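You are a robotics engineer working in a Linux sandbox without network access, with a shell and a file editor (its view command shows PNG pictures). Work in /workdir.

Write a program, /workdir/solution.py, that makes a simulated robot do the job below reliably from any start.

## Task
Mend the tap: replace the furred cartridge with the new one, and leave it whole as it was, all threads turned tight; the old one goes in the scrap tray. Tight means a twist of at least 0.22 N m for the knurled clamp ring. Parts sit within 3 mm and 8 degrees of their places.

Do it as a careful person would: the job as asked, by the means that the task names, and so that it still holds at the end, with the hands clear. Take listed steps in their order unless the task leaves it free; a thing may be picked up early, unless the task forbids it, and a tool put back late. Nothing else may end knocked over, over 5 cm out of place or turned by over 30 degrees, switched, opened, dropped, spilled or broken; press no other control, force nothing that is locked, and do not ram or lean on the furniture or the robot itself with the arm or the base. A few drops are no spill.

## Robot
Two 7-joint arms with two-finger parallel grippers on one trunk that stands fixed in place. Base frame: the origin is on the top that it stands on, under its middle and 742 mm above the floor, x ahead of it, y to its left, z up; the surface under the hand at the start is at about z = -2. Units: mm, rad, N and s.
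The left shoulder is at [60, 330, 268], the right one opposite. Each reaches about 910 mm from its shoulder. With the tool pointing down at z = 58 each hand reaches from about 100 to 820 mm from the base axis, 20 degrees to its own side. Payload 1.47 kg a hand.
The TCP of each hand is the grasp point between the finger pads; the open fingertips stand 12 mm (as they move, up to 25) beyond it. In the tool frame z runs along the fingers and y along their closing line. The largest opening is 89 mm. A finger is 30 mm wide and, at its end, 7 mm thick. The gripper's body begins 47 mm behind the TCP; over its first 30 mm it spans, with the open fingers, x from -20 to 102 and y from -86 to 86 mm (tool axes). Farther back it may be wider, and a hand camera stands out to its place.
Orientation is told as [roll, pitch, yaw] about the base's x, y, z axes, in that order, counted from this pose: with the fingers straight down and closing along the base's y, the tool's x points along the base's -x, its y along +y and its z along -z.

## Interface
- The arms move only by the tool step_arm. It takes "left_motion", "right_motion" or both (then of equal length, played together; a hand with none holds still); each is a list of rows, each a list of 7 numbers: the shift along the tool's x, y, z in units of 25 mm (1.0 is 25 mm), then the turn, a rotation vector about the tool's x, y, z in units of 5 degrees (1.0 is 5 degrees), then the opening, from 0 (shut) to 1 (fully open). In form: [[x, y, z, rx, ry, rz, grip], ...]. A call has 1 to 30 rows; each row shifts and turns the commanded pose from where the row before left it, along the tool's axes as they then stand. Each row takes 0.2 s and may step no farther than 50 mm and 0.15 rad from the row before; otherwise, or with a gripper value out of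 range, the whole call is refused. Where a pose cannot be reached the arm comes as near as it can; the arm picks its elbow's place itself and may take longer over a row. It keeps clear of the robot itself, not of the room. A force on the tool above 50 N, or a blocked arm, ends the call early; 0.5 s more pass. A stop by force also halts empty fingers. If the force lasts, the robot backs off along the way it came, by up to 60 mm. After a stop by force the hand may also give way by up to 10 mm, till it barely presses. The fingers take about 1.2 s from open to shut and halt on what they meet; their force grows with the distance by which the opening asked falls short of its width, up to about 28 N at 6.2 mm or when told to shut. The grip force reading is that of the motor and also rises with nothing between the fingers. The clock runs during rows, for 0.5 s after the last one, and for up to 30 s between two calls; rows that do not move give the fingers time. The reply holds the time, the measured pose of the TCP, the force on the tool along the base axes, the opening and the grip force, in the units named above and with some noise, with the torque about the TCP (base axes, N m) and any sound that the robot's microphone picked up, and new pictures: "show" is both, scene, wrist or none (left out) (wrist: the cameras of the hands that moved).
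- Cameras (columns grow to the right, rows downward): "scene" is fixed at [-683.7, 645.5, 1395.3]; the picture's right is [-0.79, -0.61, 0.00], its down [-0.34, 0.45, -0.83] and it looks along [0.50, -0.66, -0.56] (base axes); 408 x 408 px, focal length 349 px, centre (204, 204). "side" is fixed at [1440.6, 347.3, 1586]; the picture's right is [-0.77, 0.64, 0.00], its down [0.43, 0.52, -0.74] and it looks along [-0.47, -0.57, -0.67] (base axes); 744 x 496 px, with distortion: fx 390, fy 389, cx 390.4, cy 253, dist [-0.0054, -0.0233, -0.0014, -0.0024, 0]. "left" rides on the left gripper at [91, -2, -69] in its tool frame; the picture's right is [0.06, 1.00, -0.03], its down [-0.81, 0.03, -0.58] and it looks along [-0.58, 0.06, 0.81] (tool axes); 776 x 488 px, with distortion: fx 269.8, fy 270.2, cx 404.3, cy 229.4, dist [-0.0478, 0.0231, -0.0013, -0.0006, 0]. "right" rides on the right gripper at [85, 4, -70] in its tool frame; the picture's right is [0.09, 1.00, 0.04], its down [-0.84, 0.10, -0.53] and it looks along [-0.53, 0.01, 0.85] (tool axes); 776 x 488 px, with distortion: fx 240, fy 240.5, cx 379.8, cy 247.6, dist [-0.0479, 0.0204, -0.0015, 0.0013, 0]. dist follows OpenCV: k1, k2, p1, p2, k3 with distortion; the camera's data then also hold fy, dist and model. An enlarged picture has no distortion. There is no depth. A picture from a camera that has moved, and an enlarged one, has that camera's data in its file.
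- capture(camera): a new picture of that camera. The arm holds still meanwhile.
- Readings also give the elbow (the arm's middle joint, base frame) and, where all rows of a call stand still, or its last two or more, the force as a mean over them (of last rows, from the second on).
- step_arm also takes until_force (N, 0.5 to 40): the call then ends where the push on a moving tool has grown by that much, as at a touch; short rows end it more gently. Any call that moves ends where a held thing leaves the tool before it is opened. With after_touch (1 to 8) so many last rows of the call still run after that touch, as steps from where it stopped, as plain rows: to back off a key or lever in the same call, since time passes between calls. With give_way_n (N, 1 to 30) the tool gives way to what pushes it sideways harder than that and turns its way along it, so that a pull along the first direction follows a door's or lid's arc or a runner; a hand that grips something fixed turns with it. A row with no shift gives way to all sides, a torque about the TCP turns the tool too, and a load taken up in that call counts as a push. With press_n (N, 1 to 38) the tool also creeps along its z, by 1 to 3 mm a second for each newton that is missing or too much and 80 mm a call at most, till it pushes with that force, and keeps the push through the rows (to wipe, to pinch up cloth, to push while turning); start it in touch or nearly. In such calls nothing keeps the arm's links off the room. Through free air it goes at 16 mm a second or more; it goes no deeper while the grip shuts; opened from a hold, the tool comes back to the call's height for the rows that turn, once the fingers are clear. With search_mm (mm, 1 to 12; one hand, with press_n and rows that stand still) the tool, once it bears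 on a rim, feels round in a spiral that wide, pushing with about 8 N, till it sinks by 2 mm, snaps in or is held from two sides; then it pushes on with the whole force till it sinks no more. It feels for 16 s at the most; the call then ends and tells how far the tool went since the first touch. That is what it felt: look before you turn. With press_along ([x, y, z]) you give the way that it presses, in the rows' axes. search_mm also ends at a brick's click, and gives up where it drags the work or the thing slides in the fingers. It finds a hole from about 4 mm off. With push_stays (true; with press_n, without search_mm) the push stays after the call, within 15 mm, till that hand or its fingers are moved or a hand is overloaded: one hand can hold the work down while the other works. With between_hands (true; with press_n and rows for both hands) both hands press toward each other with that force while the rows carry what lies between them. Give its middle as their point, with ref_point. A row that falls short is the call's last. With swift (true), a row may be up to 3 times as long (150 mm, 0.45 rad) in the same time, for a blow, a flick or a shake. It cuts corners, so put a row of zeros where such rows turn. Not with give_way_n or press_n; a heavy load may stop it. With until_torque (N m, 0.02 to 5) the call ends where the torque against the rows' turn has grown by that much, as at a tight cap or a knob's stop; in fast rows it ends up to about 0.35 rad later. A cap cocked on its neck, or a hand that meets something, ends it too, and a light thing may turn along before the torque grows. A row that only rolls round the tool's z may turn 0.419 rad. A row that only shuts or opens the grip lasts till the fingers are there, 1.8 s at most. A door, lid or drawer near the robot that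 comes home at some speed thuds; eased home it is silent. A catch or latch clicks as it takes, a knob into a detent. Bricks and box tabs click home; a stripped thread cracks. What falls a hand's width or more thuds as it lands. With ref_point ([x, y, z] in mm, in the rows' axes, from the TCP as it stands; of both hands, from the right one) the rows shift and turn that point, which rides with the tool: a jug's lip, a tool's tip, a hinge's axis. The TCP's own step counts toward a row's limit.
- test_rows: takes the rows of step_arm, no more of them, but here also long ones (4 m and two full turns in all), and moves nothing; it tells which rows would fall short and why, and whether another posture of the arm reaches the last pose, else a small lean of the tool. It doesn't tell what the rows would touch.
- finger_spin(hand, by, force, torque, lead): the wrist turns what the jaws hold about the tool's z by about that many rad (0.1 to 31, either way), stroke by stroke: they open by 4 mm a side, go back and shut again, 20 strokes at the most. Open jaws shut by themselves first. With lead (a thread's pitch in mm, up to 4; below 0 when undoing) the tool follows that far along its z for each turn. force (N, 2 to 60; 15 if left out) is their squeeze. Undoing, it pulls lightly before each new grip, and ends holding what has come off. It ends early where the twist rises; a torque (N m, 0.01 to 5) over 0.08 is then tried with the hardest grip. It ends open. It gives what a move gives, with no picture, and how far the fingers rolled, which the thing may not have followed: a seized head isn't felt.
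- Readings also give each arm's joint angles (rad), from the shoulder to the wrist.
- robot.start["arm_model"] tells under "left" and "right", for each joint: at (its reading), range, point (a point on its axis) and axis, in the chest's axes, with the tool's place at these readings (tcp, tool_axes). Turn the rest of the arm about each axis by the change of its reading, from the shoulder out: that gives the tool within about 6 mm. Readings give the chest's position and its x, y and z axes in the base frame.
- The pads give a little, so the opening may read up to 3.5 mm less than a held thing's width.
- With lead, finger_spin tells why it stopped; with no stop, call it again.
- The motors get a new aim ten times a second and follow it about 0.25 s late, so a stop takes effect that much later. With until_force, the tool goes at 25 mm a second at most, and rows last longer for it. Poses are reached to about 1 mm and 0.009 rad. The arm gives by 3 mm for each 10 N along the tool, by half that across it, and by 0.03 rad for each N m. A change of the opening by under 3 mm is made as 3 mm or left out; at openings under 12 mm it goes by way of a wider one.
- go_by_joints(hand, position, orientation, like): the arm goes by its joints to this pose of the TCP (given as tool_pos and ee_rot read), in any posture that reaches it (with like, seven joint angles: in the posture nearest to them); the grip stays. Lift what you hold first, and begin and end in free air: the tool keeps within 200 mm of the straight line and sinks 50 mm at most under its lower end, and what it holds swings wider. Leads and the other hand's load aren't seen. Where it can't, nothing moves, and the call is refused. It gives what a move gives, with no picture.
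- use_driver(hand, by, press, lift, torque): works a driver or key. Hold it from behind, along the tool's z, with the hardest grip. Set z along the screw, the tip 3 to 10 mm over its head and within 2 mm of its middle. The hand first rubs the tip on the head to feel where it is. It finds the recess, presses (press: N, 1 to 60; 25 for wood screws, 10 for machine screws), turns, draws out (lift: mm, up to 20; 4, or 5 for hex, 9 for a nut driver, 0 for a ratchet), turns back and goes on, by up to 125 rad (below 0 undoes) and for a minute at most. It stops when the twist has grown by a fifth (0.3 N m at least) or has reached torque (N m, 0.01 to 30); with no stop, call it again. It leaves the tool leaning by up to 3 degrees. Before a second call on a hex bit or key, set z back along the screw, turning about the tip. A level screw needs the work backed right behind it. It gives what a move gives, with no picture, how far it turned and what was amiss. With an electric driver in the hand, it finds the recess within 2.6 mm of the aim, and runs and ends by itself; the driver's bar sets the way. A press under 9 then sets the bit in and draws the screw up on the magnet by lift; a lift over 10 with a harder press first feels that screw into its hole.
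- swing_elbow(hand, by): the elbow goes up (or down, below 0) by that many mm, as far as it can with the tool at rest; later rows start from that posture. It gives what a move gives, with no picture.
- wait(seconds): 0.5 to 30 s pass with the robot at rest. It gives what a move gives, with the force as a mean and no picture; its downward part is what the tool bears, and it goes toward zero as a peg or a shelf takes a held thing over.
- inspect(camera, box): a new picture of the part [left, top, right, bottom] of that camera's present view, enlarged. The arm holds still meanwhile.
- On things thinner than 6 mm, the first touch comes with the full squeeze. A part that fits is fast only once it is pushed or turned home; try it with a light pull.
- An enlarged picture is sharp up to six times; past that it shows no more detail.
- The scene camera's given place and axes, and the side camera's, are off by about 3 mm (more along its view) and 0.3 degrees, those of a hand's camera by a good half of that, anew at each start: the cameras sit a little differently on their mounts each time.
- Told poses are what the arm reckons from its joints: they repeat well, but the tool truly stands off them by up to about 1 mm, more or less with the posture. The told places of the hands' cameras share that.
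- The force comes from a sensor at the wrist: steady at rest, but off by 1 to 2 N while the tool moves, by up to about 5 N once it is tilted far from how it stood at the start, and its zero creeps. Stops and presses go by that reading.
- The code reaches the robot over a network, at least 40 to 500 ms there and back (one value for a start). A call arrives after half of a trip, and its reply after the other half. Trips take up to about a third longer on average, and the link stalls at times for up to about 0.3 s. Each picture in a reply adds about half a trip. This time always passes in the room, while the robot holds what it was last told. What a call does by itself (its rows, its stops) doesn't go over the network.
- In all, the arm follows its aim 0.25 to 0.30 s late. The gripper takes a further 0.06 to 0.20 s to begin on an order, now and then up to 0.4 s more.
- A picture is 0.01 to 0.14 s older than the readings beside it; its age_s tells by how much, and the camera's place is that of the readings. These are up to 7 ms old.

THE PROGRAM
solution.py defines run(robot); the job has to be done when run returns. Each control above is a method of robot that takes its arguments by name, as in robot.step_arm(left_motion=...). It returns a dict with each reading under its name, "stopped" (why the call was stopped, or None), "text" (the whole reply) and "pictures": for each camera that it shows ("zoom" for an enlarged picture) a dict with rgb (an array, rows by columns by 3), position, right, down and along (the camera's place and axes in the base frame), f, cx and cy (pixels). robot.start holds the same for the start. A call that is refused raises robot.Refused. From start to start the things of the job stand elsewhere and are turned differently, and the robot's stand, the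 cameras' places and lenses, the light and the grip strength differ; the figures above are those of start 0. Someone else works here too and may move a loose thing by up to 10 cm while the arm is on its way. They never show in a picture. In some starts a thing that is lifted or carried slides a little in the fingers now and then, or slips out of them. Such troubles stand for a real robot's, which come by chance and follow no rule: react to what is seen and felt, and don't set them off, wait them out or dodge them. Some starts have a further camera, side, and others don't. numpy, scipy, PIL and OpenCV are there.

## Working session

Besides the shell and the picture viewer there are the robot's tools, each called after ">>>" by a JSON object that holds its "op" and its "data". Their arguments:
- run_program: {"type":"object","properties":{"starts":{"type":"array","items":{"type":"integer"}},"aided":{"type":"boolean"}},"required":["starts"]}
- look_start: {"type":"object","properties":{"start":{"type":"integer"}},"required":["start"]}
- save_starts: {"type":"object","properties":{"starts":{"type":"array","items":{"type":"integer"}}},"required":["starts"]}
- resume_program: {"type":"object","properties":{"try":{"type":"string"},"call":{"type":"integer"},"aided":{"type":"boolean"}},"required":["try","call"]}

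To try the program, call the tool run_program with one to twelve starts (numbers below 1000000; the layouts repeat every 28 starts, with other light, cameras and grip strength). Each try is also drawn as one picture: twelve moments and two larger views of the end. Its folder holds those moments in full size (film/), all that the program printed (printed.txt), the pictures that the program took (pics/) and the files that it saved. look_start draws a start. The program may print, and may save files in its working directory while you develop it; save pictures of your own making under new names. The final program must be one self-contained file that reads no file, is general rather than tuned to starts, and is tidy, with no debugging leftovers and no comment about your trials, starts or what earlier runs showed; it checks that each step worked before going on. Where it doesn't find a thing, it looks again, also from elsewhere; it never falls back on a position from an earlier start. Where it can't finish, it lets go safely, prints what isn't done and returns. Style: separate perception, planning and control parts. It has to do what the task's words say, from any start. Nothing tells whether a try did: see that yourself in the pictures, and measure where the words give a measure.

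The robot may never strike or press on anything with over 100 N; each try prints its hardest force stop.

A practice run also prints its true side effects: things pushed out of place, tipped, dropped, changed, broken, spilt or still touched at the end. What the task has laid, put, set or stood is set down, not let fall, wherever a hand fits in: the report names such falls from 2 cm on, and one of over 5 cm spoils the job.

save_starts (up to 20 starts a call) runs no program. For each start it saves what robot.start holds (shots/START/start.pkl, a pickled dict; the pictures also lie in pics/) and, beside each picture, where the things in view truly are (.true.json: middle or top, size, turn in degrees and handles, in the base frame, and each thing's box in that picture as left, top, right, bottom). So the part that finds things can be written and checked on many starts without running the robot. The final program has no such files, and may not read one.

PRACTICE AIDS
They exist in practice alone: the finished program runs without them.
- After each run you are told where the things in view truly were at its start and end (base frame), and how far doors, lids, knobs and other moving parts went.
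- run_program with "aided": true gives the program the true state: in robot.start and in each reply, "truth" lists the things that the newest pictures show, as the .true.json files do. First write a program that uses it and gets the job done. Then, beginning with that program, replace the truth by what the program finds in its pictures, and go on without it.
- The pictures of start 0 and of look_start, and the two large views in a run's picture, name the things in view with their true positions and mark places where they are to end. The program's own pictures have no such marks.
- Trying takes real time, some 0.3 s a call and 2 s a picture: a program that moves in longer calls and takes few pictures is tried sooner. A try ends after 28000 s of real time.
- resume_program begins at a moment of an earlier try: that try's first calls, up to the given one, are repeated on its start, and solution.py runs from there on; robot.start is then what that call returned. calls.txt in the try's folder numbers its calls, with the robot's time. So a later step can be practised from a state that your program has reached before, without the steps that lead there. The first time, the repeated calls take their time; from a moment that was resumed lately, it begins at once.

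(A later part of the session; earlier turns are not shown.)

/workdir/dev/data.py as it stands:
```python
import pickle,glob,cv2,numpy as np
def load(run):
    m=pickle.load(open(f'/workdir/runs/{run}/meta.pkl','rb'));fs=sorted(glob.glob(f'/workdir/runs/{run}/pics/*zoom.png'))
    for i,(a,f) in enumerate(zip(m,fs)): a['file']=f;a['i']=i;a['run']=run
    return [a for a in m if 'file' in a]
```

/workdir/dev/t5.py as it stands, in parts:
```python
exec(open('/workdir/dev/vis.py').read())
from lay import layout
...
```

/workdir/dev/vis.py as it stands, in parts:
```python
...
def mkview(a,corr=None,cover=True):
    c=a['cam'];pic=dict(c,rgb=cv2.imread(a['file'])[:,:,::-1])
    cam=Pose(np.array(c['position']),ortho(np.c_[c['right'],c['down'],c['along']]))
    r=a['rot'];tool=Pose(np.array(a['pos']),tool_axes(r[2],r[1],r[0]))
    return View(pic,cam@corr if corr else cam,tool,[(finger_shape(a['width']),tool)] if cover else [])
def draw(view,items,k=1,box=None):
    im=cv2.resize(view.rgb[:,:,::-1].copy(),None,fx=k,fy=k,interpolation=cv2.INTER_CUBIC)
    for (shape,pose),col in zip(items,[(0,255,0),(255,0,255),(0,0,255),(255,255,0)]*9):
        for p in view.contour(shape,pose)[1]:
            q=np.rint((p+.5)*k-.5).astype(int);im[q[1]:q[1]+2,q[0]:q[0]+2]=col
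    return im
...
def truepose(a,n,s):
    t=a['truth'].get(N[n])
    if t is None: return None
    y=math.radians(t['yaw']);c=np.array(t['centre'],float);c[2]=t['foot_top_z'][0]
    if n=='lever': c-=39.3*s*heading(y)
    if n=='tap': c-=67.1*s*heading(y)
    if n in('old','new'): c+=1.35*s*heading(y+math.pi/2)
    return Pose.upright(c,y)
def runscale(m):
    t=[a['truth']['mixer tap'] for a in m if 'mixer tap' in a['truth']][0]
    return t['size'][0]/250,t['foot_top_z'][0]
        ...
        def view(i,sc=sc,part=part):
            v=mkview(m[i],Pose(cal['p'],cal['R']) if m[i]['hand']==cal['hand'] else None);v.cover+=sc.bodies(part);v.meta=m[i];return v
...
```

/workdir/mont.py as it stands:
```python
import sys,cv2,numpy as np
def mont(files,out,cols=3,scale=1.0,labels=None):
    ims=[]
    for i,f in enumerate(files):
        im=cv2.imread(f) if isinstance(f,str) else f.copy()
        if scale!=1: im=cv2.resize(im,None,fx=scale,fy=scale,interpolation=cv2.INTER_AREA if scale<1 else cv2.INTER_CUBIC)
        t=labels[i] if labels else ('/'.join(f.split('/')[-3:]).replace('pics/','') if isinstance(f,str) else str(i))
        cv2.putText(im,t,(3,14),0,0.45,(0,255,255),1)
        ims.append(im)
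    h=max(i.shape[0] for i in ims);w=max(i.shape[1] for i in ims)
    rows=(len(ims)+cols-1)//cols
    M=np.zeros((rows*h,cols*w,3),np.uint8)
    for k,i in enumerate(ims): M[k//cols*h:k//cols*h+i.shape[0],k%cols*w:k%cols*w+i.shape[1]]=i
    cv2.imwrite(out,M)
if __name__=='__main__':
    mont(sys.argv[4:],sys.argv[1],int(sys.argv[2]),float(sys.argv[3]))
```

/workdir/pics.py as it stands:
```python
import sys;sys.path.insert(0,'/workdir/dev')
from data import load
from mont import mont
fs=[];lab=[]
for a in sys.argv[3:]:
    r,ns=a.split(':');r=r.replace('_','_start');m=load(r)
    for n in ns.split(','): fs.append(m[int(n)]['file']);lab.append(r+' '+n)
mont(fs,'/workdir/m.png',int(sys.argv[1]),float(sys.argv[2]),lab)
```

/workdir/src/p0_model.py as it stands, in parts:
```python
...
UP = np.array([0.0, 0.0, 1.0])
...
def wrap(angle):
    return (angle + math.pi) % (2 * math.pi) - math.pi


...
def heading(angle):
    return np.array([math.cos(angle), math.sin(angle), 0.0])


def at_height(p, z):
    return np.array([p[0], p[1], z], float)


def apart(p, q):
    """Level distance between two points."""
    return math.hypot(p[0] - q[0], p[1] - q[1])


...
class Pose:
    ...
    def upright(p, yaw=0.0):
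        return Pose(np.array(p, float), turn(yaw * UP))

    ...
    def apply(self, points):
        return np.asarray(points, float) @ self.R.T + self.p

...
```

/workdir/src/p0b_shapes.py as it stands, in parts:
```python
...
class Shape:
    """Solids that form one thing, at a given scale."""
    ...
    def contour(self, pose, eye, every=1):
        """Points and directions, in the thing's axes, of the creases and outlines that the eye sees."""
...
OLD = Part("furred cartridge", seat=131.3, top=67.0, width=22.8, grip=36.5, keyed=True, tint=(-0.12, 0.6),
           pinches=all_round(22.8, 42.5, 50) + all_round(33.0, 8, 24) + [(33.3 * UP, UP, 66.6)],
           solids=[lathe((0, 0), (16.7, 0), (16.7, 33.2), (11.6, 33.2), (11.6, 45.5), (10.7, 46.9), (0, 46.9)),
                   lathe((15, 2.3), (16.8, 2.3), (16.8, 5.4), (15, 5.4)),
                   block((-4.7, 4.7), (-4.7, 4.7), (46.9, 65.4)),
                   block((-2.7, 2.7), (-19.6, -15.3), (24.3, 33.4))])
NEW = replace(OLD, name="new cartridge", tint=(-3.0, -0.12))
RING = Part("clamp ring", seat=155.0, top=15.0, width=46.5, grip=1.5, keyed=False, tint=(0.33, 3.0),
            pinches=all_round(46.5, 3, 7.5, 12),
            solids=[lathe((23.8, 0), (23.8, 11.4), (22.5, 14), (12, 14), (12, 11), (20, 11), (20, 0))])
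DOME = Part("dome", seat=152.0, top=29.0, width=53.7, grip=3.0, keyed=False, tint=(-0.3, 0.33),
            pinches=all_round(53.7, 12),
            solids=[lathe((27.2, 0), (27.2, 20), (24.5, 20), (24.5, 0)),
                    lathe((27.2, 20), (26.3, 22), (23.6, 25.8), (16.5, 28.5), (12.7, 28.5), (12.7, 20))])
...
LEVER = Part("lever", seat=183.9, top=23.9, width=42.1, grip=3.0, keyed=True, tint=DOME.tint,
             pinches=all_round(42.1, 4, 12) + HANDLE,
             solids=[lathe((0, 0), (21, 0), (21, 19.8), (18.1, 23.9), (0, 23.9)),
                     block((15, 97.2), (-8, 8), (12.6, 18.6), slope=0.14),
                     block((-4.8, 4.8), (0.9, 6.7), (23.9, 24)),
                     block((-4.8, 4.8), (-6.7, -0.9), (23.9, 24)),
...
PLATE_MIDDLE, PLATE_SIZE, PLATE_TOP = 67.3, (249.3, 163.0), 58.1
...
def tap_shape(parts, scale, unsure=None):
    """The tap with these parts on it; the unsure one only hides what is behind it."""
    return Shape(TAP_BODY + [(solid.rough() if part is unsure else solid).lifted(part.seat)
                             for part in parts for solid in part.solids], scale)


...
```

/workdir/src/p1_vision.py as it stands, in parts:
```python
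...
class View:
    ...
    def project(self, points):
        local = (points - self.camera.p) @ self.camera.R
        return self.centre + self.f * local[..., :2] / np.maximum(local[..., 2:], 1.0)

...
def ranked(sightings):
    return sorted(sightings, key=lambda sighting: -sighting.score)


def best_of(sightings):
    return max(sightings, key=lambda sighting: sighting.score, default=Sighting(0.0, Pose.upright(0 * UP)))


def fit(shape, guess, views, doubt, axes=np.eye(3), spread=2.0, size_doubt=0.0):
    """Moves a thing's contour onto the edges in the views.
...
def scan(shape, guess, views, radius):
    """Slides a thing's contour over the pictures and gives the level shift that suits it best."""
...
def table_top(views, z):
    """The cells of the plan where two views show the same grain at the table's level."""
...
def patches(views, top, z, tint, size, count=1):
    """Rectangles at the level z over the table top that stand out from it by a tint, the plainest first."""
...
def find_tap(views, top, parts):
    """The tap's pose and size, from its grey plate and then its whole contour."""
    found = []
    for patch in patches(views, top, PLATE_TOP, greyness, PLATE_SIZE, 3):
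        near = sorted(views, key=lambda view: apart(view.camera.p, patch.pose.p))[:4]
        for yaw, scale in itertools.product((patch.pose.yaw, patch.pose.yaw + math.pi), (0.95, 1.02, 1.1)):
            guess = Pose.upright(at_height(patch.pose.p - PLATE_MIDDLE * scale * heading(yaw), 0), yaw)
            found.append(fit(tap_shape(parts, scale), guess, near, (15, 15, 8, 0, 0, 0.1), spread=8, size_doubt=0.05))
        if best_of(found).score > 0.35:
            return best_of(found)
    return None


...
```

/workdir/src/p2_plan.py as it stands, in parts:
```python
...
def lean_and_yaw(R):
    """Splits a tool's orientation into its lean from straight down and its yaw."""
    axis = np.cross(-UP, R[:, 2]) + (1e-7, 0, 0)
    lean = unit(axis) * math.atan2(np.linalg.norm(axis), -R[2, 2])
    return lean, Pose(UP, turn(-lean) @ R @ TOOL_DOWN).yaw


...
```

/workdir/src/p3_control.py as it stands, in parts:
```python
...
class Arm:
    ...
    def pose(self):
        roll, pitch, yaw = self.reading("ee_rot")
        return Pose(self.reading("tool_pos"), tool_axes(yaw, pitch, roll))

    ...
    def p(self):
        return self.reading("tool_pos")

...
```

```bash
cd /workdir && grep -c "out of reach" runs/02*/log.txt | grep -v ':0'; cat > dev/t13.py <<'E'
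exec(open('/workdir/dev/vis.py').read())
import time
m=load('023_start15');parts=[OLD,RING,DOME,LEVER]
for k in range(5):
    views=[mkview(a) for a in m[12*k:12*k+6]]
    top=table_top(views,0.0);s,z=runscale(m);T=[truepose(a,'tap',s) for a in m[:6] if truepose(a,'tap',s)][0]
    print('true mid',T.apply((PLATE_MIDDLE*s,0,0)).round(),round(T.yaw,2),s)
    for patch in patches(views, top, PLATE_TOP, greyness, PLATE_SIZE, 2):
        print(' patch',round(patch.score,3),patch.pose.p.round(),round(patch.pose.yaw,2))
        near = sorted(views, key=lambda view: apart(view.camera.p, patch.pose.p))[:4]
        for yaw, scale in itertools.product((patch.pose.yaw, patch.pose.yaw + math.pi), (0.95, 1.02, 1.1)):
            guess = Pose.upright(at_height(patch.pose.p - PLATE_MIDDLE * scale * heading(yaw), 0), yaw)
            f=fit(tap_shape(parts, scale), guess, near, (15, 15, 8, 0, 0, 0.1), spread=8, size_doubt=0.05)
            if apart(guess.p,T.p)<60: print('   ',scale,(guess.p-T.p).round(),round(f.score,2),(f.pose.p-T.p).round(),round(f.scale,3),round(wrap(f.pose.yaw-T.yaw),2))
E
python3 dev/t13.py; python3 pics.py 3 0.6 023_15:0,1,2,3,4,5
```

```text
runs/020_start0/log.txt:2
runs/020_start22/log.txt:2
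runs/020_start3/log.txt:2
runs/020_start5/log.txt:2
runs/021_start0/log.txt:3
runs/021_start10/log.txt:3
runs/021_start11/log.txt:2
runs/021_start13/log.txt:3
runs/021_start16/log.txt:2
runs/021_start5/log.txt:2
runs/021_start7/log.txt:3
runs/021_start9/log.txt:2
runs/022_start0/log.txt:2
runs/022_start10/log.txt:2
runs/022_start11/log.txt:2
runs/022_start16/log.txt:9
runs/022_start3/log.txt:3
runs/022_start9/log.txt:2
runs/023_start15/log.txt:10
runs/023_start17/log.txt:2
runs/023_start19/log.txt:2
runs/023_start20/log.txt:2
runs/023_start21/log.txt:2
runs/023_start23/log.txt:2
runs/023_start24/log.txt:2
runs/023_start25/log.txt:2
runs/023_start26/log.txt:2
runs/023_start27/log.txt:4
true mid [ 270. -177.   -5.] -1.43 1.116
 patch 0.152 [ 272. -164.   58.] 1.68
    0.95 [5. 2. 5.] 0.24 [ 3.  1. -8.] 1.035 0.01
    1.02 [5. 7. 5.] 0.28 [ 2.  1. -0.] 1.064 0.0
    1.1 [ 4. 12.  5.] 0.32 [-1.  5.  6.] 1.108 0.0
 patch 0.145 [548. 541.  58.] 1.62
true mid [ 270. -177.   -5.] -1.43 1.116
 patch 0.152 [ 272. -164.   58.] 1.68
    0.95 [5. 2. 5.] 0.23 [ 3.  2. -5.] 1.03 0.01
    1.02 [5. 7. 5.] 0.27 [2. 2. 1.] 1.058 0.01
    1.1 [ 4. 12.  5.] 0.3 [-1.  5.  8.] 1.105 0.0
 patch 0.132 [605.  34.  58.] 3.12
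true mid [ 270. -177.   -5.] -1.43 1.116
 patch 0.152 [ 272. -164.   58.] 1.68
    0.95 [5. 2. 5.] 0.24 [ 3.  1. -5.] 1.03 0.01
    1.02 [5. 7. 5.] 0.27 [ 2.  1. -0.] 1.061 0.01
    1.1 [ 4. 12.  5.] 0.3 [-1.  5.  7.] 1.106 0.0
 patch 0.141 [548. 538.  58.] 1.62
true mid [ 270. -177.   -5.] -1.43 1.116
 patch 0.153 [ 272. -164.   58.] 1.68
    0.95 [5. 2. 5.] 0.23 [ 3.  2. -6.] 1.031 0.01
    1.02 [5. 7. 5.] 0.27 [ 2.  1. -0.] 1.061 0.01
    1.1 [ 4. 12.  5.] 0.31 [-1.  5.  6.] 1.107 0.0
 patch 0.131 [605.  34.  58.] 3.12
true mid [ 270. -177.   -5.] -1.43 1.116
 patch 0.152 [ 272. -164.   58.] 1.68
    0.95 [5. 2. 5.] 0.24 [ 3.  2. -6.] 1.03 0.01
    1.02 [5. 7. 5.] 0.29 [2. 2. 3.] 1.055 0.01
    1.1 [ 4. 12.  5.] 0.6 [-1. -2.  1.] 1.118 -0.0
 patch 0.131 [605.  37.  58.] 3.12
```

View /workdir/m.png

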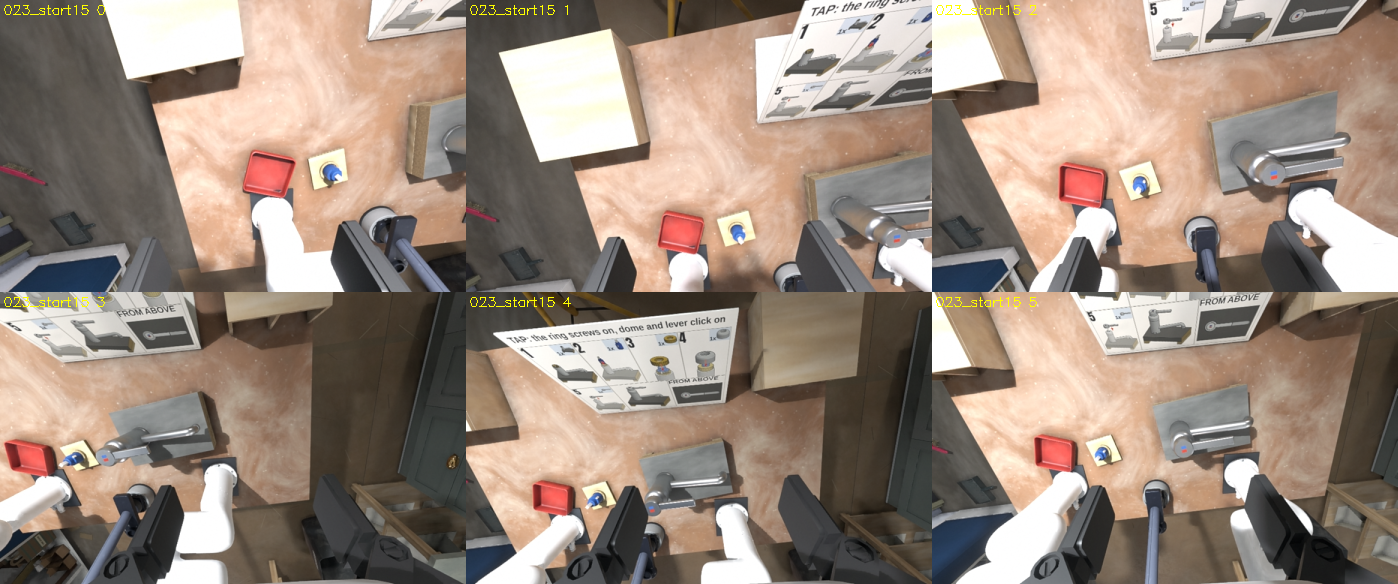

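```bash
cd /workdir && grep -h "out of reach" runs/023_start17/log.txt runs/021_start0/log.txt runs/021_start10/log.txt runs/021_start13/log.txt runs/021_start7/log.txt runs/022_start3/log.txt runs/022_start16/log.txt | sed -E 's/ F .* el / el /' | cut -c1-260
cat > dev/t13.py <<'E'
exec(open('/workdir/dev/vis.py').read())
import time,os
def find_tap(views, top, parts):
    """The tap's pose and size, from its grey plate and then its whole contour."""
    for patch in patches(views, top, PLATE_TOP, greyness, PLATE_SIZE, 3):
        near = sorted(views, key=lambda view: apart(view.camera.p, patch.pose.p))[:3]
        rough = []
        for yaw, scale in itertools.product((patch.pose.yaw, patch.pose.yaw + math.pi), np.arange(0.9, 1.2, 0.035)):
            guess = Pose.upright(at_height(patch.pose.p - PLATE_MIDDLE * scale * heading(yaw), 0), yaw)
            rough.append(replace(scan(tap_shape(parts, scale), guess, near, 20), scale=scale))
        fits = [fit(tap_shape(parts, s.scale), s.pose, near, (15, 15, 8, 0, 0, 0.1), spread=spread, size_doubt=0.05) for s in ranked(rough)[:4] for spread in (4,8)]
        print('   ',[(round(s.score,2),round(s.scale,2)) for s in ranked(rough)[:4]].__repr__().replace('np.float64',''),[float(round(s.score,2)) for s in fits])
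        found=best_of(fits)
        if found.score > 0.35:
            return found
    return None
parts=[OLD,RING,DOME,LEVER]
for r in sorted(glob.glob('/workdir/runs/02[0-3]*')):
    r=os.path.basename(r);m=load(r)
    views=[mkview(a) for a in m[:6]]
    top=table_top(views,0.0);s,z=runscale(m);T=[truepose(a,'tap',s) for a in m[:6] if truepose(a,'tap',s)][0]
    t=time.time();f=find_tap(views,top,parts)
    print(r,f and (round(f.score,2),(f.pose.p-T.p).round(),round(f.scale-s,3),round(wrap(f.pose.yaw-T.yaw),2)),round(time.time()-t,1))
E
python3 dev/t13.py | sed 's/np.float64//g'
```

```text
2 6.5 r swing_elbow [330.0, -419.3, 520.2] [0.2, 11.6, 179.9] el 537 {'by': 150} right hand out of reach, approached as far as the arm can: row 1
4 12.9 l swing_elbow [329.5, 420.5, 520.4] [-0.2, 11.4, 179.9] el 540 {'by': 150} left hand out of reach, approached as far as the arm can: row 1
2 6.9 r swing_elbow [329.9, -419.8, 520.2] [0.2, 11.6, 179.9] el 539 {'by': 150} right hand out of reach, approached as far as the arm can: row 1
4 13.4 l swing_elbow [329.8, 420.0, 519.6] [0.1, 11.2, 179.8] el 540 {'by': 150} left hand out of reach, approached as far as the arm can: row 1
70 115.0 r 18 [361.7, -5.0, 195.9] [-49.6, -53.5, -77.2] el 312  right hand out of reach, approached as far as the arm can: row 13 (row 13: the arm is stretched; short by 1.0 mm and 0.122 rad)
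2 6.9 r swing_elbow [330.2, -420.7, 520.2] [0.1, 11.4, -180.0] el 539 {'by': 150} right hand out of reach, approached as far as the arm can: row 1 | head pan, tilt: [-0.005, 1.073]
4 13.8 l swing_elbow [329.0, 419.7, 520.3] [0.0, 11.4, 180.0] el 540 {'by': 150} left hand out of reach, approached as far as the arm can: row 1 | head pan, tilt: [-0.005, 1.073]
98 188.0 r 12 [362.3, -5.6, 193.3] [5.7, -67.5, -138.9] el 316  right hand out of reach, approached as far as the arm can: row 10 (row 10: the arm is stretched; short by 1.0 mm and 0.105 rad) | head pan, tilt: [-0.005, 1.073]
2 7.2 r swing_elbow [330.1, -420.2, 519.4] [0.1, 11.4, 180.0] el 535 {'by': 150} right hand out of reach, approached as far as the arm can: row 1
4 14.3 l swing_elbow [330.3, 419.9, 520.7] [0.1, 11.4, 179.9] el 540 {'by': 150} left hand out of reach, approached as far as the arm can: row 1
69 139.4 r 17 [402.9, 36.1, 193.3] [-32.4, -36.7, -86.4] el 338  right hand out of reach, approached as far as the arm can: row 9 (row 9: the arm is stretched; short by 1.0 mm and 0.122 rad)
2 6.9 r swing_elbow [330.3, -420.1, 519.6] [-0.1, 11.5, 179.9] el 536 {'by': 150} right hand out of reach, approached as far as the arm can: row 1
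4 13.5 l swing_elbow [330.6, 420.2, 519.6] [0.2, 11.4, 179.8] el 539 {'by': 150} left hand out of reach, approached as far as the arm can: row 1
64 118.2 r 16 [277.5, 36.6, 194.0] [43.1, -69.0, -165.7] el 292  right hand out of reach, approached as far as the arm can: row 13 (row 13: the arm is stretched; short by 1.0 mm and 0.122 rad)
2 6.7 l swing_elbow [329.8, 419.9, 519.6] [0.0, 11.7, -179.9] el 536 {'by': 150} left hand out of reach, approached as far as the arm can: row 1
4 13.3 r swing_elbow [330.3, -420.0, 520.0] [0.1, 11.3, -179.8] el 536 {'by': 150} right hand out of reach, approached as far as the arm can: row 1
425 1374.7 r 24 [588.4, -85.4, 427.0] [0.1, 0.0, -155.0] el 460  right hand out of reach, approached as far as the arm can: row 20 (row 20: the arm is stretched; short by 11.0 mm and 0.017 rad)
2 6.9 r swing_elbow [329.7, -419.9, 520.4] [0.1, 11.5, -180.0] el 539 {'by': 150} right hand out of reach, approached as far as the arm can: row 1 | head pan, tilt: [0.161, 1.129]
4 13.4 l swing_elbow [330.4, 420.5, 520.1] [0.0, 11.7, 179.9] el 537 {'by': 150} left hand out of reach, approached as far as the arm can: row 1 | head pan, tilt: [0.161, 1.129]
299 530.5 l 3 [407.6, 315.2, 42.4] [-1.5, 62.8, -159.6] el 392  left hand out of reach, approached as far as the arm can: row 3 (row 3: the arm would meet the robot's body; short by 17.0 mm and 0.0 rad) | head pan, tilt: [0.161, 1.129]
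302 533.3 l 3 [407.8, 315.1, 42.3] [-2.6, 62.9, -160.6] el 392  left hand out of reach, approached as far as the arm can: row 1 (row 1: the arm would meet the robot's body; short by 17.0 mm and 0.0 rad) | head pan, tilt: [0.161, 1.129]
305 535.9 l 3 [407.8, 315.1, 42.3] [-2.6, 62.9, -160.6] el 392  left hand out of reach, approached as far as the arm can: row 1 (row 1: the arm would meet the robot's body; short by 17.0 mm and 0.0 rad) | head pan, tilt: [0.161, 1.129]
308 538.1 l 3 [407.8, 315.1, 42.3] [-2.6, 62.9, -160.6] el 392  left hand out of reach, approached as far as the arm can: row 1 (row 1: the arm would meet the robot's body; short by 17.0 mm and 0.0 rad) | head pan, tilt: [0.161, 1.129]
311 540.3 l 3 [407.8, 315.1, 42.3] [-2.6, 62.9, -160.6] el 392  left hand out of reach, approached as far as the arm can: row 1 (row 1: the arm would meet the robot's body; short by 17.0 mm and 0.0 rad) | head pan, tilt: [0.161, 1.129]
314 542.7 l 3 [407.8, 315.1, 42.3] [-2.6, 62.9, -160.6] el 392  left hand out of reach, approached as far as the arm can: row 1 (row 1: the arm would meet the robot's body; short by 17.0 mm and 0.0 rad) | head pan, tilt: [0.161, 1.129]
315 543.7 l 17 [407.4, 315.2, 92.4] [-2.7, 62.8, -160.6] el 460  left hand out of reach, approached as far as the arm can: row 2 (row 2: the arm would meet the robot's body; short by 30.0 mm and 0.0 rad) | head pan, tilt: [0.161, 1.129]
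    [((1.08), (1.01)), ((1.02), (0.97)), ((0.75), (1.04)), ((0.74), (0.94))] [0.6, 0.6, 0.6, 0.6, 0.6, 0.6, 0.6, 0.6]
020_start0 ((0.6), array([-1., -4., -0.]), (-0.001), -0.0) 9.9
    [((0.91), (0.97)), ((0.89), (1.01)), ((0.71), (0.94)), ((0.69), (1.04))] [0.56, 0.56, 0.56, 0.56, 0.56, 0.56, 0.41, 0.56]
020_start22 ((0.56), array([ 2., -1.,  5.]), (-0.004), 0.0) 9.8
    [((1.0), (0.97)), ((0.95), (0.94)), ((0.79), (0.9)), ((0.78), (1.01))] [0.59, 0.59, 0.59, 0.59, 0.59, 0.59, 0.59, 0.59]
020_start3 ((0.59), array([ 1.,  3., -1.]), (-0.0), -0.01) 9.8
    [((1.14), (1.04)), ((0.98), (1.01)), ((0.94), (1.08)), ((0.78), (0.97))] [0.64, 0.64, 0.64, 0.64, 0.64, 0.64, 0.64, 0.64]
020_start5 ((0.64), array([-2.,  0.,  1.]), (0.003), 0.01) 9.8
    [((1.09), (1.01)), ((1.01), (0.97)), ((0.75), (1.04)), ((0.73), (0.94))] [0.6, 0.6, 0.6, 0.6, 0.6, 0.6, 0.6, 0.6]
021_start0 ((0.6), array([-1., -4., -0.]), (-0.001), -0.0) 9.6
    [((0.99), (1.01)), ((0.82), (0.97)), ((0.71), (1.04)), ((0.56), (0.94))] [0.54, 0.54, 0.54, 0.54, 0.38, 0.54, 0.29, 0.54]
021_start10 ((0.54), array([-1.,  1., -2.]), (0.006), -0.0) 9.0
    [((1.07), (1.04)), ((0.94), (1.08)), ((0.87), (1.01)), ((0.69), (1.11))] [0.61, 0.61, 0.61, 0.61, 0.61, 0.61, 0.61, 0.61]
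021_start11 ((0.61), array([-0., -4., -1.]), (0.006), -0.0) 9.6
    [((1.17), (1.04)), ((0.93), (1.01)), ((0.92), (1.08)), ((0.71), (1.11))] [0.67, 0.67, 0.67, 0.67, 0.67, 0.67, 0.6, 0.67]
021_start13 ((0.67), array([1., 1., 2.]), (0.001), -0.0) 9.3
    [((1.08), (1.01)), ((0.92), (0.97)), ((0.81), (1.04)), ((0.7), (0.94))] [0.57, 0.57, 0.57, 0.57, 0.57, 0.57, 0.57, 0.57]
021_start16 ((0.57), array([1., 3., 2.]), (0.003), 0.01) 9.4
    [((1.13), (1.04)), ((0.98), (1.01)), ((0.92), (1.08)), ((0.78), (0.97))] [0.64, 0.64, 0.64, 0.64, 0.64, 0.64, 0.64, 0.64]
021_start5 ((0.64), array([-3.,  0.,  1.]), (0.004), 0.01) 9.5
    [((1.03), (1.04)), ((0.95), (1.08)), ((0.82), (1.01)), ((0.67), (1.11))] [0.58, 0.58, 0.58, 0.58, 0.58, 0.58, 0.58, 0.58]
021_start7 ((0.58), array([-4., -0., -1.]), (0.002), 0.01) 9.3
    [((1.19), (1.04)), ((1.08), (1.08)), ((0.9), (1.01)), ((0.81), (1.11))] [0.65, 0.66, 0.65, 0.66, 0.65, 0.66, 0.65, 0.66]
021_start9 ((0.66), array([-0.,  1.,  3.]), (0.0), -0.0) 9.3
    [((1.08), (1.01)), ((1.02), (0.97)), ((0.76), (1.04)), ((0.73), (0.94))] [0.6, 0.6, 0.6, 0.6, 0.6, 0.6, 0.6, 0.6]
022_start0 ((0.6), array([-1., -4., -0.]), (-0.001), -0.0) 9.6
    [((1.0), (1.01)), ((0.83), (0.97)), ((0.72), (1.04)), ((0.57), (1.08))] [0.55, 0.55, 0.55, 0.55, 0.4, 0.55, 0.39, 0.4]
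022_start10 ((0.55), array([-1.,  1., -3.]), (0.006), -0.0) 8.9
    [((1.07), (1.04)), ((0.93), (1.08)), ((0.87), (1.01)), ((0.7), (1.11))] [0.61, 0.61, 0.61, 0.61, 0.61, 0.61, 0.61, 0.61]
022_start11 ((0.61), array([-0., -4., -1.]), (0.007), -0.0) 9.3
    [((1.08), (1.01)), ((0.93), (0.97)), ((0.81), (1.04)), ((0.71), (0.94))] [0.57, 0.57, 0.57, 0.57, 0.57, 0.57, 0.57, 0.57]
022_start16 ((0.57), array([1., 3., 2.]), (0.004), 0.01) 10.1
    [((0.97), (0.97)), ((0.94), (0.94)), ((0.8), (0.9)), ((0.78), (1.01))] [0.58, 0.58, 0.58, 0.58, 0.58, 0.58, 0.58, 0.58]
022_start3 ((0.58), array([ 1.,  3., -1.]), (-0.0), -0.01) 10.4
    [((1.2), (1.04)), ((1.06), (1.08)), ((0.93), (1.01)), ((0.79), (1.11))] [0.65, 0.65, 0.65, 0.65, 0.65, 0.65, 0.65, 0.65]
022_start9 ((0.65), array([-0.,  1.,  2.]), (0.003), -0.0) 10.2
    [((1.0), (1.11)), ((0.9), (1.15)), ((0.89), (1.08)), ((0.71), (1.04))] [0.59, 0.59, 0.59, 0.59, 0.59, 0.59, 0.59, 0.59]
023_start15 ((0.59), array([-0., -2.,  2.]), (0.001), -0.0) 10.4
    [((1.19), (1.04)), ((1.03), (1.01)), ((0.9), (1.08)), ((0.81), (0.97))] [0.62, 0.62, 0.62, 0.62, 0.62, 0.62, 0.62, 0.62]
023_start17 ((0.62), array([ 0.,  0., -4.]), (0.005), -0.01) 10.0
    [((1.17), (1.01)), ((1.06), (0.97)), ((0.84), (1.04)), ((0.81), (0.94))] [0.65, 0.65, 0.65, 0.65, 0.65, 0.65, 0.65, 0.65]
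023_start19 ((0.65), array([ 3., -0., -0.]), (0.003), -0.0) 9.2
    [((1.02), (1.04)), ((0.88), (1.08)), ((0.87), (1.01)), ((0.7), (0.97))] [0.63, 0.63, 0.63, 0.63, 0.63, 0.63, 0.63, 0.63]
023_start20 ((0.63), array([-0., -2., -2.]), (0.001), -0.0) 10.2
    [((1.26), (1.01)), ((1.07), (1.04)), ((0.91), (0.97)), ((0.74), (1.08))] [0.66, 0.66, 0.66, 0.66, 0.66, 0.66, 0.62, 0.66]
023_start21 ((0.66), array([-1., -1.,  4.]), (0.001), -0.01) 10.6
    [((1.14), (1.04)), ((1.09), (1.01)), ((0.82), (1.08)), ((0.77), (0.97))] [0.64, 0.64, 0.64, 0.64, 0.64, 0.64, 0.64, 0.64]
023_start23 ((0.64), array([-3.,  3.,  3.]), (-0.003), 0.0) 9.7
    [((0.98), (1.01)), ((0.87), (0.97)), ((0.81), (1.04)), ((0.7), (0.94))] [0.54, 0.54, 0.54, 0.54, 0.54, 0.54, 0.54, 0.54]
023_start24 ((0.54), array([-0.,  1.,  5.]), (-0.0), -0.0) 8.4
    [((1.19), (0.94)), ((1.01), (0.97)), ((1.0), (0.9)), ((0.73), (1.01))] [0.68, 0.68, 0.68, 0.68, 0.68, 0.68, 0.68, 0.68]
023_start25 ((0.68), array([ 2., -0.,  1.]), (0.004), 0.0) 8.7
    [((0.97), (0.97)), ((0.8), (0.94)), ((0.74), (1.01)), ((0.68), (0.9))] [0.56, 0.56, 0.56, 0.56, 0.56, 0.56, 0.55, 0.56]
023_start26 ((0.56), array([-2., -1.,  2.]), (0.002), 0.0) 9.5
    [((1.04), (0.94)), ((0.99), (0.97)), ((0.89), (0.9)), ((0.73), (1.01))] [0.63, 0.63, 0.63, 0.63, 0.63, 0.63, 0.63, 0.63]
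023_start27 ((0.63), array([-0., -3., -4.]), (0.005), 0.0) 9.4
```

```bash
cd /workdir && for r in 023_start24 023_start21 023_start17 020_start22 023_start20; do echo $r; grep -E '^# < (see_held|see_on_tap|close_on|enter|press_top) (new|furred)' runs/$r/log.txt | cut -c4-130; done; n=$(grep -n '> enter new' runs/023_start24/log.txt | head -1 | cut -d: -f1); sed -n "$n,+42p" runs/023_start24/log.txt | sed -E 's/, /,/g; s/head pan.*//' | cut -c1-150
```

```text
023_start24
 see_on_tap furred cartridge 0.68 err [-1.5, 0.9, -0.5] yaw -0.2 t 0.0/1
 close_on furred cartridge 0.68 err [-1.5, 0.9, -0.5] yaw -0.2 t 0.0/1
 see_held furred cartridge 0.77 err [-0.6, -1.0, 0.5] yaw 2.2 t 2.2/3 hold [-4.   0.1  7. ]
 close_on new cartridge 0.76 err [-0.3, -0.4, 0.3] yaw 0.6 t 0.0/0
 see_held new cartridge 0.77 err [-1.5, -0.1, 0.3] yaw 3.7 t 0.1/0 hold [ 0.3  0.2 -0.7]
 enter new cartridge 0.67 over seat 22.9 [-0.1  0.3  0.7]
 press_top new cartridge 0.69 gap 0.3 
 see_on_tap new cartridge 0.77 err [-1.5, 0.2, 1.3] yaw 0.7 t 0.0/0
023_start21
 see_on_tap furred cartridge 0.69 err [-0.2, -0.8, -0.2] yaw 1.1 t 0.0/1
 close_on furred cartridge 0.69 err [-0.2, -0.8, -0.2] yaw 1.1 t 0.0/1
 see_held furred cartridge 0.78 err [-0.9, 0.6, 0.1] yaw 3.4 t 1.2/2 hold [-0.8  0.  -0.5]
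 close_on new cartridge 0.75 err [-0.9, 0.0, 0.6] yaw 0.5 t 0.0/0
 see_held new cartridge 0.78 err [-0.1, -0.8, 0.9] yaw 1.5 t 0.6/1 hold [ 0.1 -0.  -0.5]
 enter new cartridge 0.80 over seat 23.8 [0.3 0.2 1. ]
 press_top new cartridge 0.69 gap 0.4 
 see_on_tap new cartridge 0.69 err [-0.1, -0.1, 0.9] yaw 2.0 t 0.0/0
023_start17
 see_on_tap furred cartridge 0.67 err [-0.2, -0.4, 0.4] yaw -0.0 t 0.0/0
 close_on furred cartridge 0.67 err [-0.2, -0.4, 0.4] yaw -0.0 t 0.0/0
 see_held furred cartridge 0.70 err [-0.7, 0.4, 0.0] yaw 0.3 t 0.2/0 hold [-0.6  0.2  0.3]
 close_on new cartridge 0.73 err [0.1, 0.4, 0.9] yaw -2.4 t 0.0/0
 see_held new cartridge 0.79 err [-0.6, 0.2, 0.7] yaw -1.8 t 0.6/1 hold [ 0.   0.3 -0. ]
 enter new cartridge 0.67 over seat 23.9 [ 0.  -0.1  0.8]
 press_top new cartridge 0.70 gap 0.8 
 see_on_tap new cartridge 0.70 err [0.2, -0.3, 1.6] yaw -2.0 t 0.0/1
020_start22
 see_on_tap furred cartridge err [-0.8, 0.7, 0.2] yaw -0.3 tilt 0.0/0
 close_on furred cartridge err [-0.8, 0.7, 0.2] yaw -0.3 tilt 0.0/0
 see_held furred cartridge err [-0.5, -0.9, 0.4] yaw -0.6 tilt 0.0/0 hold [-0.3 -0.  -0.2]
 close_on new cartridge err [-0.5, 0.4, 1.0] yaw -0.3 tilt 0.0/0
 see_held new cartridge err [-1.1, 0.1, 0.3] yaw -3.2 tilt 0.2/1 hold [11.8  0.2  4.4]
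 close_on new cartridge err [-0.0, 0.2, 0.1] yaw -0.5 tilt 0.0/0
 see_held new cartridge err [-0.7, 0.3, 0.2] yaw -3.0 tilt 0.3/0 hold [-0.6 -0.1  4.9]
 enter new cartridge over seat 22.3 [ 0.4 -0.4  0.8]
 press_top new cartridge gap 0.2 
 see_on_tap new cartridge err [-0.0, -0.0, 1.3] yaw -2.6 tilt 0.0/0
023_start20
 see_on_tap furred cartridge 0.67 err [-0.8, -0.5, 0.3] yaw 0.9 t 0.0/0
 close_on furred cartridge 0.67 err [-0.8, -0.5, 0.3] yaw 0.9 t 0.0/0
 see_held furred cartridge 0.78 err [-1.0, 1.0, -0.0] yaw 1.1 t 0.3/0 hold [ 0.9  0.1 -0. ]
 close_on new cartridge 0.74 err [0.8, -1.0, 0.5] yaw -0.4 t 0.0/0
 see_held new cartridge 0.75 err [-1.2, 0.1, 0.5] yaw -1.4 t 0.3/0 hold [ 0.4  0.2 -0.5]
 enter new cartridge 0.74 over seat 24.1 [0.5 0.  0.9]
 press_top new cartridge 0.66 gap 0.2 
 see_on_tap new cartridge 0.72 err [-0.2, -0.4, 1.3] yaw -0.1 t 0.0/0
# > enter new cartridge
220 test every row is in reach
221 444.1 l 17 [239.7,-58.0,255.7] [0.1,-0.1,108.8] F [0.4,0.2,-0.2] T [-0.04,0.07,0.01] w 22.7 28.3 el 566  
222 445.3 r wait [330.9,-660.0,430.4] [0.0,-0.4,129.3] F [0.3,0.0,0.1] T [0.01,0.04,-0.01] w 88.9 0.0 el 563 {'seconds': 0.5} 
223 PIC 30 left see_held new cartridge rt 448
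# < see_held new cartridge 0.77 err [-1.5,-0.1,0.3] yaw 3.7 t 0.1/0 hold [ 0.3  0.2 -0.7]
224 PIC 31 left see_tap new cartridge rt 450
# < see_tap new cartridge 0.67 err [-2.5,0.2,0.7] yaw -0.2 t 0.1/0 s 1.005
225 448.7 l 6 [189.2,-74.5,226.0] [-0.3,-0.3,110.0] F [0.5,-0.1,-0.1] T [0.01,0.09,0.02] w 22.7 28.0 el 564  
226 450.1 l 3 [189.0,-74.1,226.5] [0.1,-0.1,110.0] F [0.3,0.2,0.0] T [-0.03,0.05,0.01] w 22.7 27.7 el 565  
227 452.4 l 16 [189.0,-74.4,210.3] [0.1,0.0,110.1] F [0.2,0.5,0.7] T [-0.07,0.05,0.03] w 22.7 27.8 el 565 {'until_force': 3.5} stopped in row 8 (left 
# < enter new cartridge 0.67 over seat 22.9 [-0.1  0.3  0.7]
# > push_on new cartridge
228 453.8 l 3 [188.8,-74.2,210.3] [0.0,0.3,110.1] F [1.5,-0.2,3.4] T [-0.02,0.04,0.02] w 22.7 27.8 el 565  
229 455.2 l 3 [188.8,-74.5,209.5] [0.0,0.3,110.1] F [0.9,1.3,6.8] T [0.06,0.06,0.03] w 22.7 27.9 el 565  
230 456.6 l 3 [188.9,-74.7,207.3] [0.0,0.3,110.1] F [1.1,1.1,6.8] T [0.02,0.06,0.01] w 22.7 27.8 el 565  
231 458.0 l 3 [188.9,-74.5,205.7] [0.1,0.4,110.1] F [0.1,0.4,8.4] T [0.0,0.08,0.03] w 22.7 27.7 el 564  
232 459.4 l 3 [189.1,-74.8,204.8] [0.0,0.3,110.1] F [0.4,3.0,11.2] T [0.08,0.06,0.02] w 22.7 27.8 el 564  
233 460.7 l 3 [189.1,-74.7,201.7] [0.1,0.4,110.0] F [-0.7,2.3,11.7] T [0.03,0.09,0.01] w 22.7 28.3 el 565  
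234 462.3 l 3 [189.2,-74.4,199.9] [0.1,0.4,110.0] F [-0.6,2.1,11.4] T [0.03,0.09,0.01] w 22.7 28.0 el 565  
235 463.7 l 3 [189.0,-74.6,197.1] [0.0,0.6,110.1] F [0.7,0.6,10.6] T [0.0,0.08,0.01] w 22.7 27.5 el 564  
236 465.1 l 3 [189.0,-74.6,194.5] [0.1,0.5,110.0] F [-0.6,2.5,11.6] T [0.05,0.12,0.02] w 22.7 28.1 el 565  
237 466.5 l 3 [189.2,-74.6,193.9] [0.1,0.6,110.1] F [-0.3,3.2,15.2] T [0.06,0.12,0.06] w 22.7 27.4 el 565  
238 467.9 l 3 [189.1,-74.5,193.1] [0.1,0.6,110.3] F [-1.0,4.9,18.5] T [0.09,0.18,0.14] w 22.7 28.0 el 565  
239 469.3 l 3 [189.1,-74.5,192.9] [0.2,0.7,110.3] F [-2.2,4.6,21.0] T [0.11,0.23,0.2] w 22.7 28.3 el 565  
240 470.7 l 3 [189.0,-74.3,188.7] [0.2,0.9,110.4] F [-0.2,0.9,17.1] T [-0.02,0.13,0.18] w 22.7 27.8 el 565  
241 472.1 l 3 [188.8,-74.5,188.0] [0.1,0.9,110.4] F [-1.2,3.3,20.8] T [0.02,0.11,0.17] w 22.7 28.0 el 565  
242 473.5 l 3 [188.8,-74.5,188.0] [0.0,1.0,110.3] F [-2.0,6.3,26.2] T [0.08,0.11,0.16] w 22.7 27.9 el 565  
243 474.9 l 3 [188.7,-74.5,187.8] [0.1,1.2,110.2] F [-1.9,4.9,28.2] T [0.06,0.12,0.11] w 22.7 28.0 el 565  
244 476.2 l 3 [188.7,-74.4,187.8] [0.0,1.3,110.2] F [3.1,-6.5,9.8] T [-0.17,0.06,0.15] w 22.7 27.5 el 564  
245 477.6 l 3 [188.7,-74.4,187.8] [0.0,1.2,110.2] F [3.3,-6.2,5.2] T [-0.23,-0.11,0.22] w 22.7 27.6 el 565  
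246 479.0 l 3 [188.7,-74.5,187.8] [0.0,1.0,110.2] F [2.7,-6.5,2.3] T [-0.29,0.05,0.13] w 22.7 28.0 el 565  
247 480.4 l 3 [188.7,-74.5,187.8] [0.0,0.8,110.2] F [0.9,-4.9,3.3] T [-0.2,-0.03,0.03] w 22.7 27.5 el 565  
248 482.6 l 3 [188.7,-74.6,187.8] [0.0,0.8,110.2] F [0.4,0.2,0.3] T [-0.04,0.08,0.02] w 44.6 0.0 el 565  
249 484.0 l 3 [188.7,-71.5,235.4] [0.3,0.5,110.2] F [0.4,0.2,0.1] T [-0.04,0.08,0.01] w 44.6 0.0 el 565  
250 PIC 32 left see_tap  rt 493
# < see_tap  0.69 err [-2.3,0.1,0.7] yaw -0.2 t 0.1/0 s 1.005
# > press_top new cartridge
251 485.8 l 1 [189.1,-75.2,252.4] [-0.1,-0.5,110.3] F [0.5,0.0,0.2] T [-0.01,0.1,0.02] w 44.6 0.0 el 564  
252 488.0 l 3 [189.1,-75.3,252.3] [-0.1,-0.5,110.3] F [0.2,0.2,0.3] T [-0.03,0.05,0.02] w 0.0 17.3 el 564  
253 489.2 l 2 [188.0,-74.7,233.0] [0.1,0.1,110.3] F [0.3,0.1,0.5] T [-0.03,0.07,0.01] w 0.0 17.3 el 564  
254 490.5 l 3 [189.7,-74.5,233.1] [0.1,0.1,110.2] F [0.2,0.0,0.3] T [-0.02,0.05,0.02] w 0.0 17.8 el 564  
255 491.9 l 3 [188.1,-74.8,233.0] [-0.4,-0.1,109.7] F [0.5,0.1,0.4] T [-0.03,0.09,0.02] w 0.0 17.3 el 565  
```

```bash
cd /workdir && cat dev/data.py; cat > dev/t14.py <<'E'
exec(open('/workdir/dev/vis.py').read())
import time,os
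rng=np.random.default_rng(0)
res=[]
for r in sorted(glob.glob('/workdir/runs/02[023]*')):
    r=os.path.basename(r);m=load(r);cal=pickle.load(open(f'/workdir/runs/{r}/cal.pkl','rb'))
    for a in m:
        if a['tag']=='see_held new cartridge' and 'new cartridge' in a['truth'] and a['truth']['new cartridge']['tilt']<2 and a['hand']==cal['hand']:
            v=mkview(a,Pose(cal['p'],cal['R']));T=truepose(a,'new',cal['s']);sh=Shape(NEW.solids,cal['s'])
            T0=fit(sh,T,[v],(1,1,1,0.01,0.01,0),v.tool.R,spread=1.5).pose
            out=[]
            for d in(0.01,0.05,0.15):
              for e in(-0.07,0,0.07):
                f=fit(sh,T0@Pose.upright(0*UP,e),[v],(1,0.2,0.2,0.002,0.004,d),v.tool.R,spread=1.0)
                out.append(math.degrees(wrap(f.pose.yaw-T.yaw)))
            res.append(out)
            print(r,'rel %4.0f'%math.degrees(wrap(T.yaw-lean_and_yaw(v.tool.R)[1])),np.round(out,1))
print(np.sqrt(np.mean(np.square(res),0)).round(1))
E
python3 dev/t14.py
```

```text
import pickle,glob,cv2,numpy as np
def load(run):
    m=pickle.load(open(f'/workdir/runs/{run}/meta.pkl','rb'));fs=sorted(glob.glob(f'/workdir/runs/{run}/pics/*zoom.png'))
    for i,(a,f) in enumerate(zip(m,fs)): a['file']=f;a['i']=i;a['run']=run
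    return [a for a in m if 'file' in a]
020_start0 rel  146 [-3.5  1.   3.9  3.1  3.5  3.8  3.7  3.8  3.8]
020_start22 rel   33 [-4.2 -0.5  3.6 -4.4 -1.   3.2 -4.4 -1.   3.2]
020_start22 rel  139 [-3.7 -0.7  4.  -2.9 -2.6 -2.2 -2.8 -2.8 -2.7]
020_start5 rel -119 [-1.   0.   3.1 -0.   0.   0.1 -0.   0.   0. ]
022_start0 rel  124 [-3.9 -0.6  3.9 -3.7 -3.1  1.3 -3.7 -3.7 -3.6]
022_start10 rel  144 [-4.   0.9  3.7  2.4  2.8  3.1  3.   3.   3. ]
022_start11 rel   43 [-4.1 -0.8  4.1 -4.2 -3.9  4.4 -4.2 -4.1  4.5]
023_start15 rel  -88 [-1.6  0.1  1.   0.1  0.2  0.3  0.2  0.2  0.2]
023_start17 rel  108 [-3.1 -0.7  2.6 -1.8 -1.6 -1.4 -1.7 -1.7 -1.7]
023_start19 rel   77 [-2.8 -0.2  2.9 -0.9 -0.6 -0.4 -0.7 -0.6 -0.6]
023_start20 rel  134 [-3.6 -0.8  3.8 -2.8 -2.4 -2.1 -2.6 -2.6 -2.6]
023_start21 rel   46 [-4.4  1.1  3.9  3.1  3.4  3.7  3.6  3.7  3.7]
023_start23 rel  104 [-2.9  0.1  2.7  0.1  0.4  0.7  0.4  0.4  0.4]
023_start24 rel  151 [-2.9  0.6  3.3  1.4  1.6  1.9  1.7  1.8  1.8]
023_start25 rel   80 [-2.8 -0.1  2.7 -0.6 -0.4 -0.1 -0.4 -0.4 -0.4]
023_start26 rel -125 [-1.8  0.3  2.6  0.3  0.4  0.5  0.4  0.4  0.4]
[3.3 0.6 3.3 2.5 2.2 2.3 2.6 2.4 2.5]
```

```bash
cd /workdir && cat > dev/t15.py <<'E'
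exec(open('/workdir/dev/vis.py').read())
ims=[]
for r in ['020_start0','022_start0','023_start21','023_start20','023_start24','023_start26']:
    m=load(r);cal=pickle.load(open(f'/workdir/runs/{r}/cal.pkl','rb'))
    a=[a for a in m if a['tag']=='see_held new cartridge'][-1]
    v=mkview(a,Pose(cal['p'],cal['R']));T=truepose(a,'new',cal['s']);sh=Shape(NEW.solids,cal['s'])
    T0=fit(sh,T,[v],(1,1,1,0.01,0.01,0),v.tool.R,spread=1.5).pose
    im=draw(v,[(sh,T0)],2);c=(v.project(T0.apply(50*UP))*2).astype(int)
    ims.append(cv2.getRectSubPix(im,(420,480),tuple(map(float,c))))
cv2.imwrite('/workdir/m.png',np.vstack([np.hstack(ims[:3]),np.hstack(ims[3:])]))
E
python3 dev/t15.py
```

```text
(no output)
```

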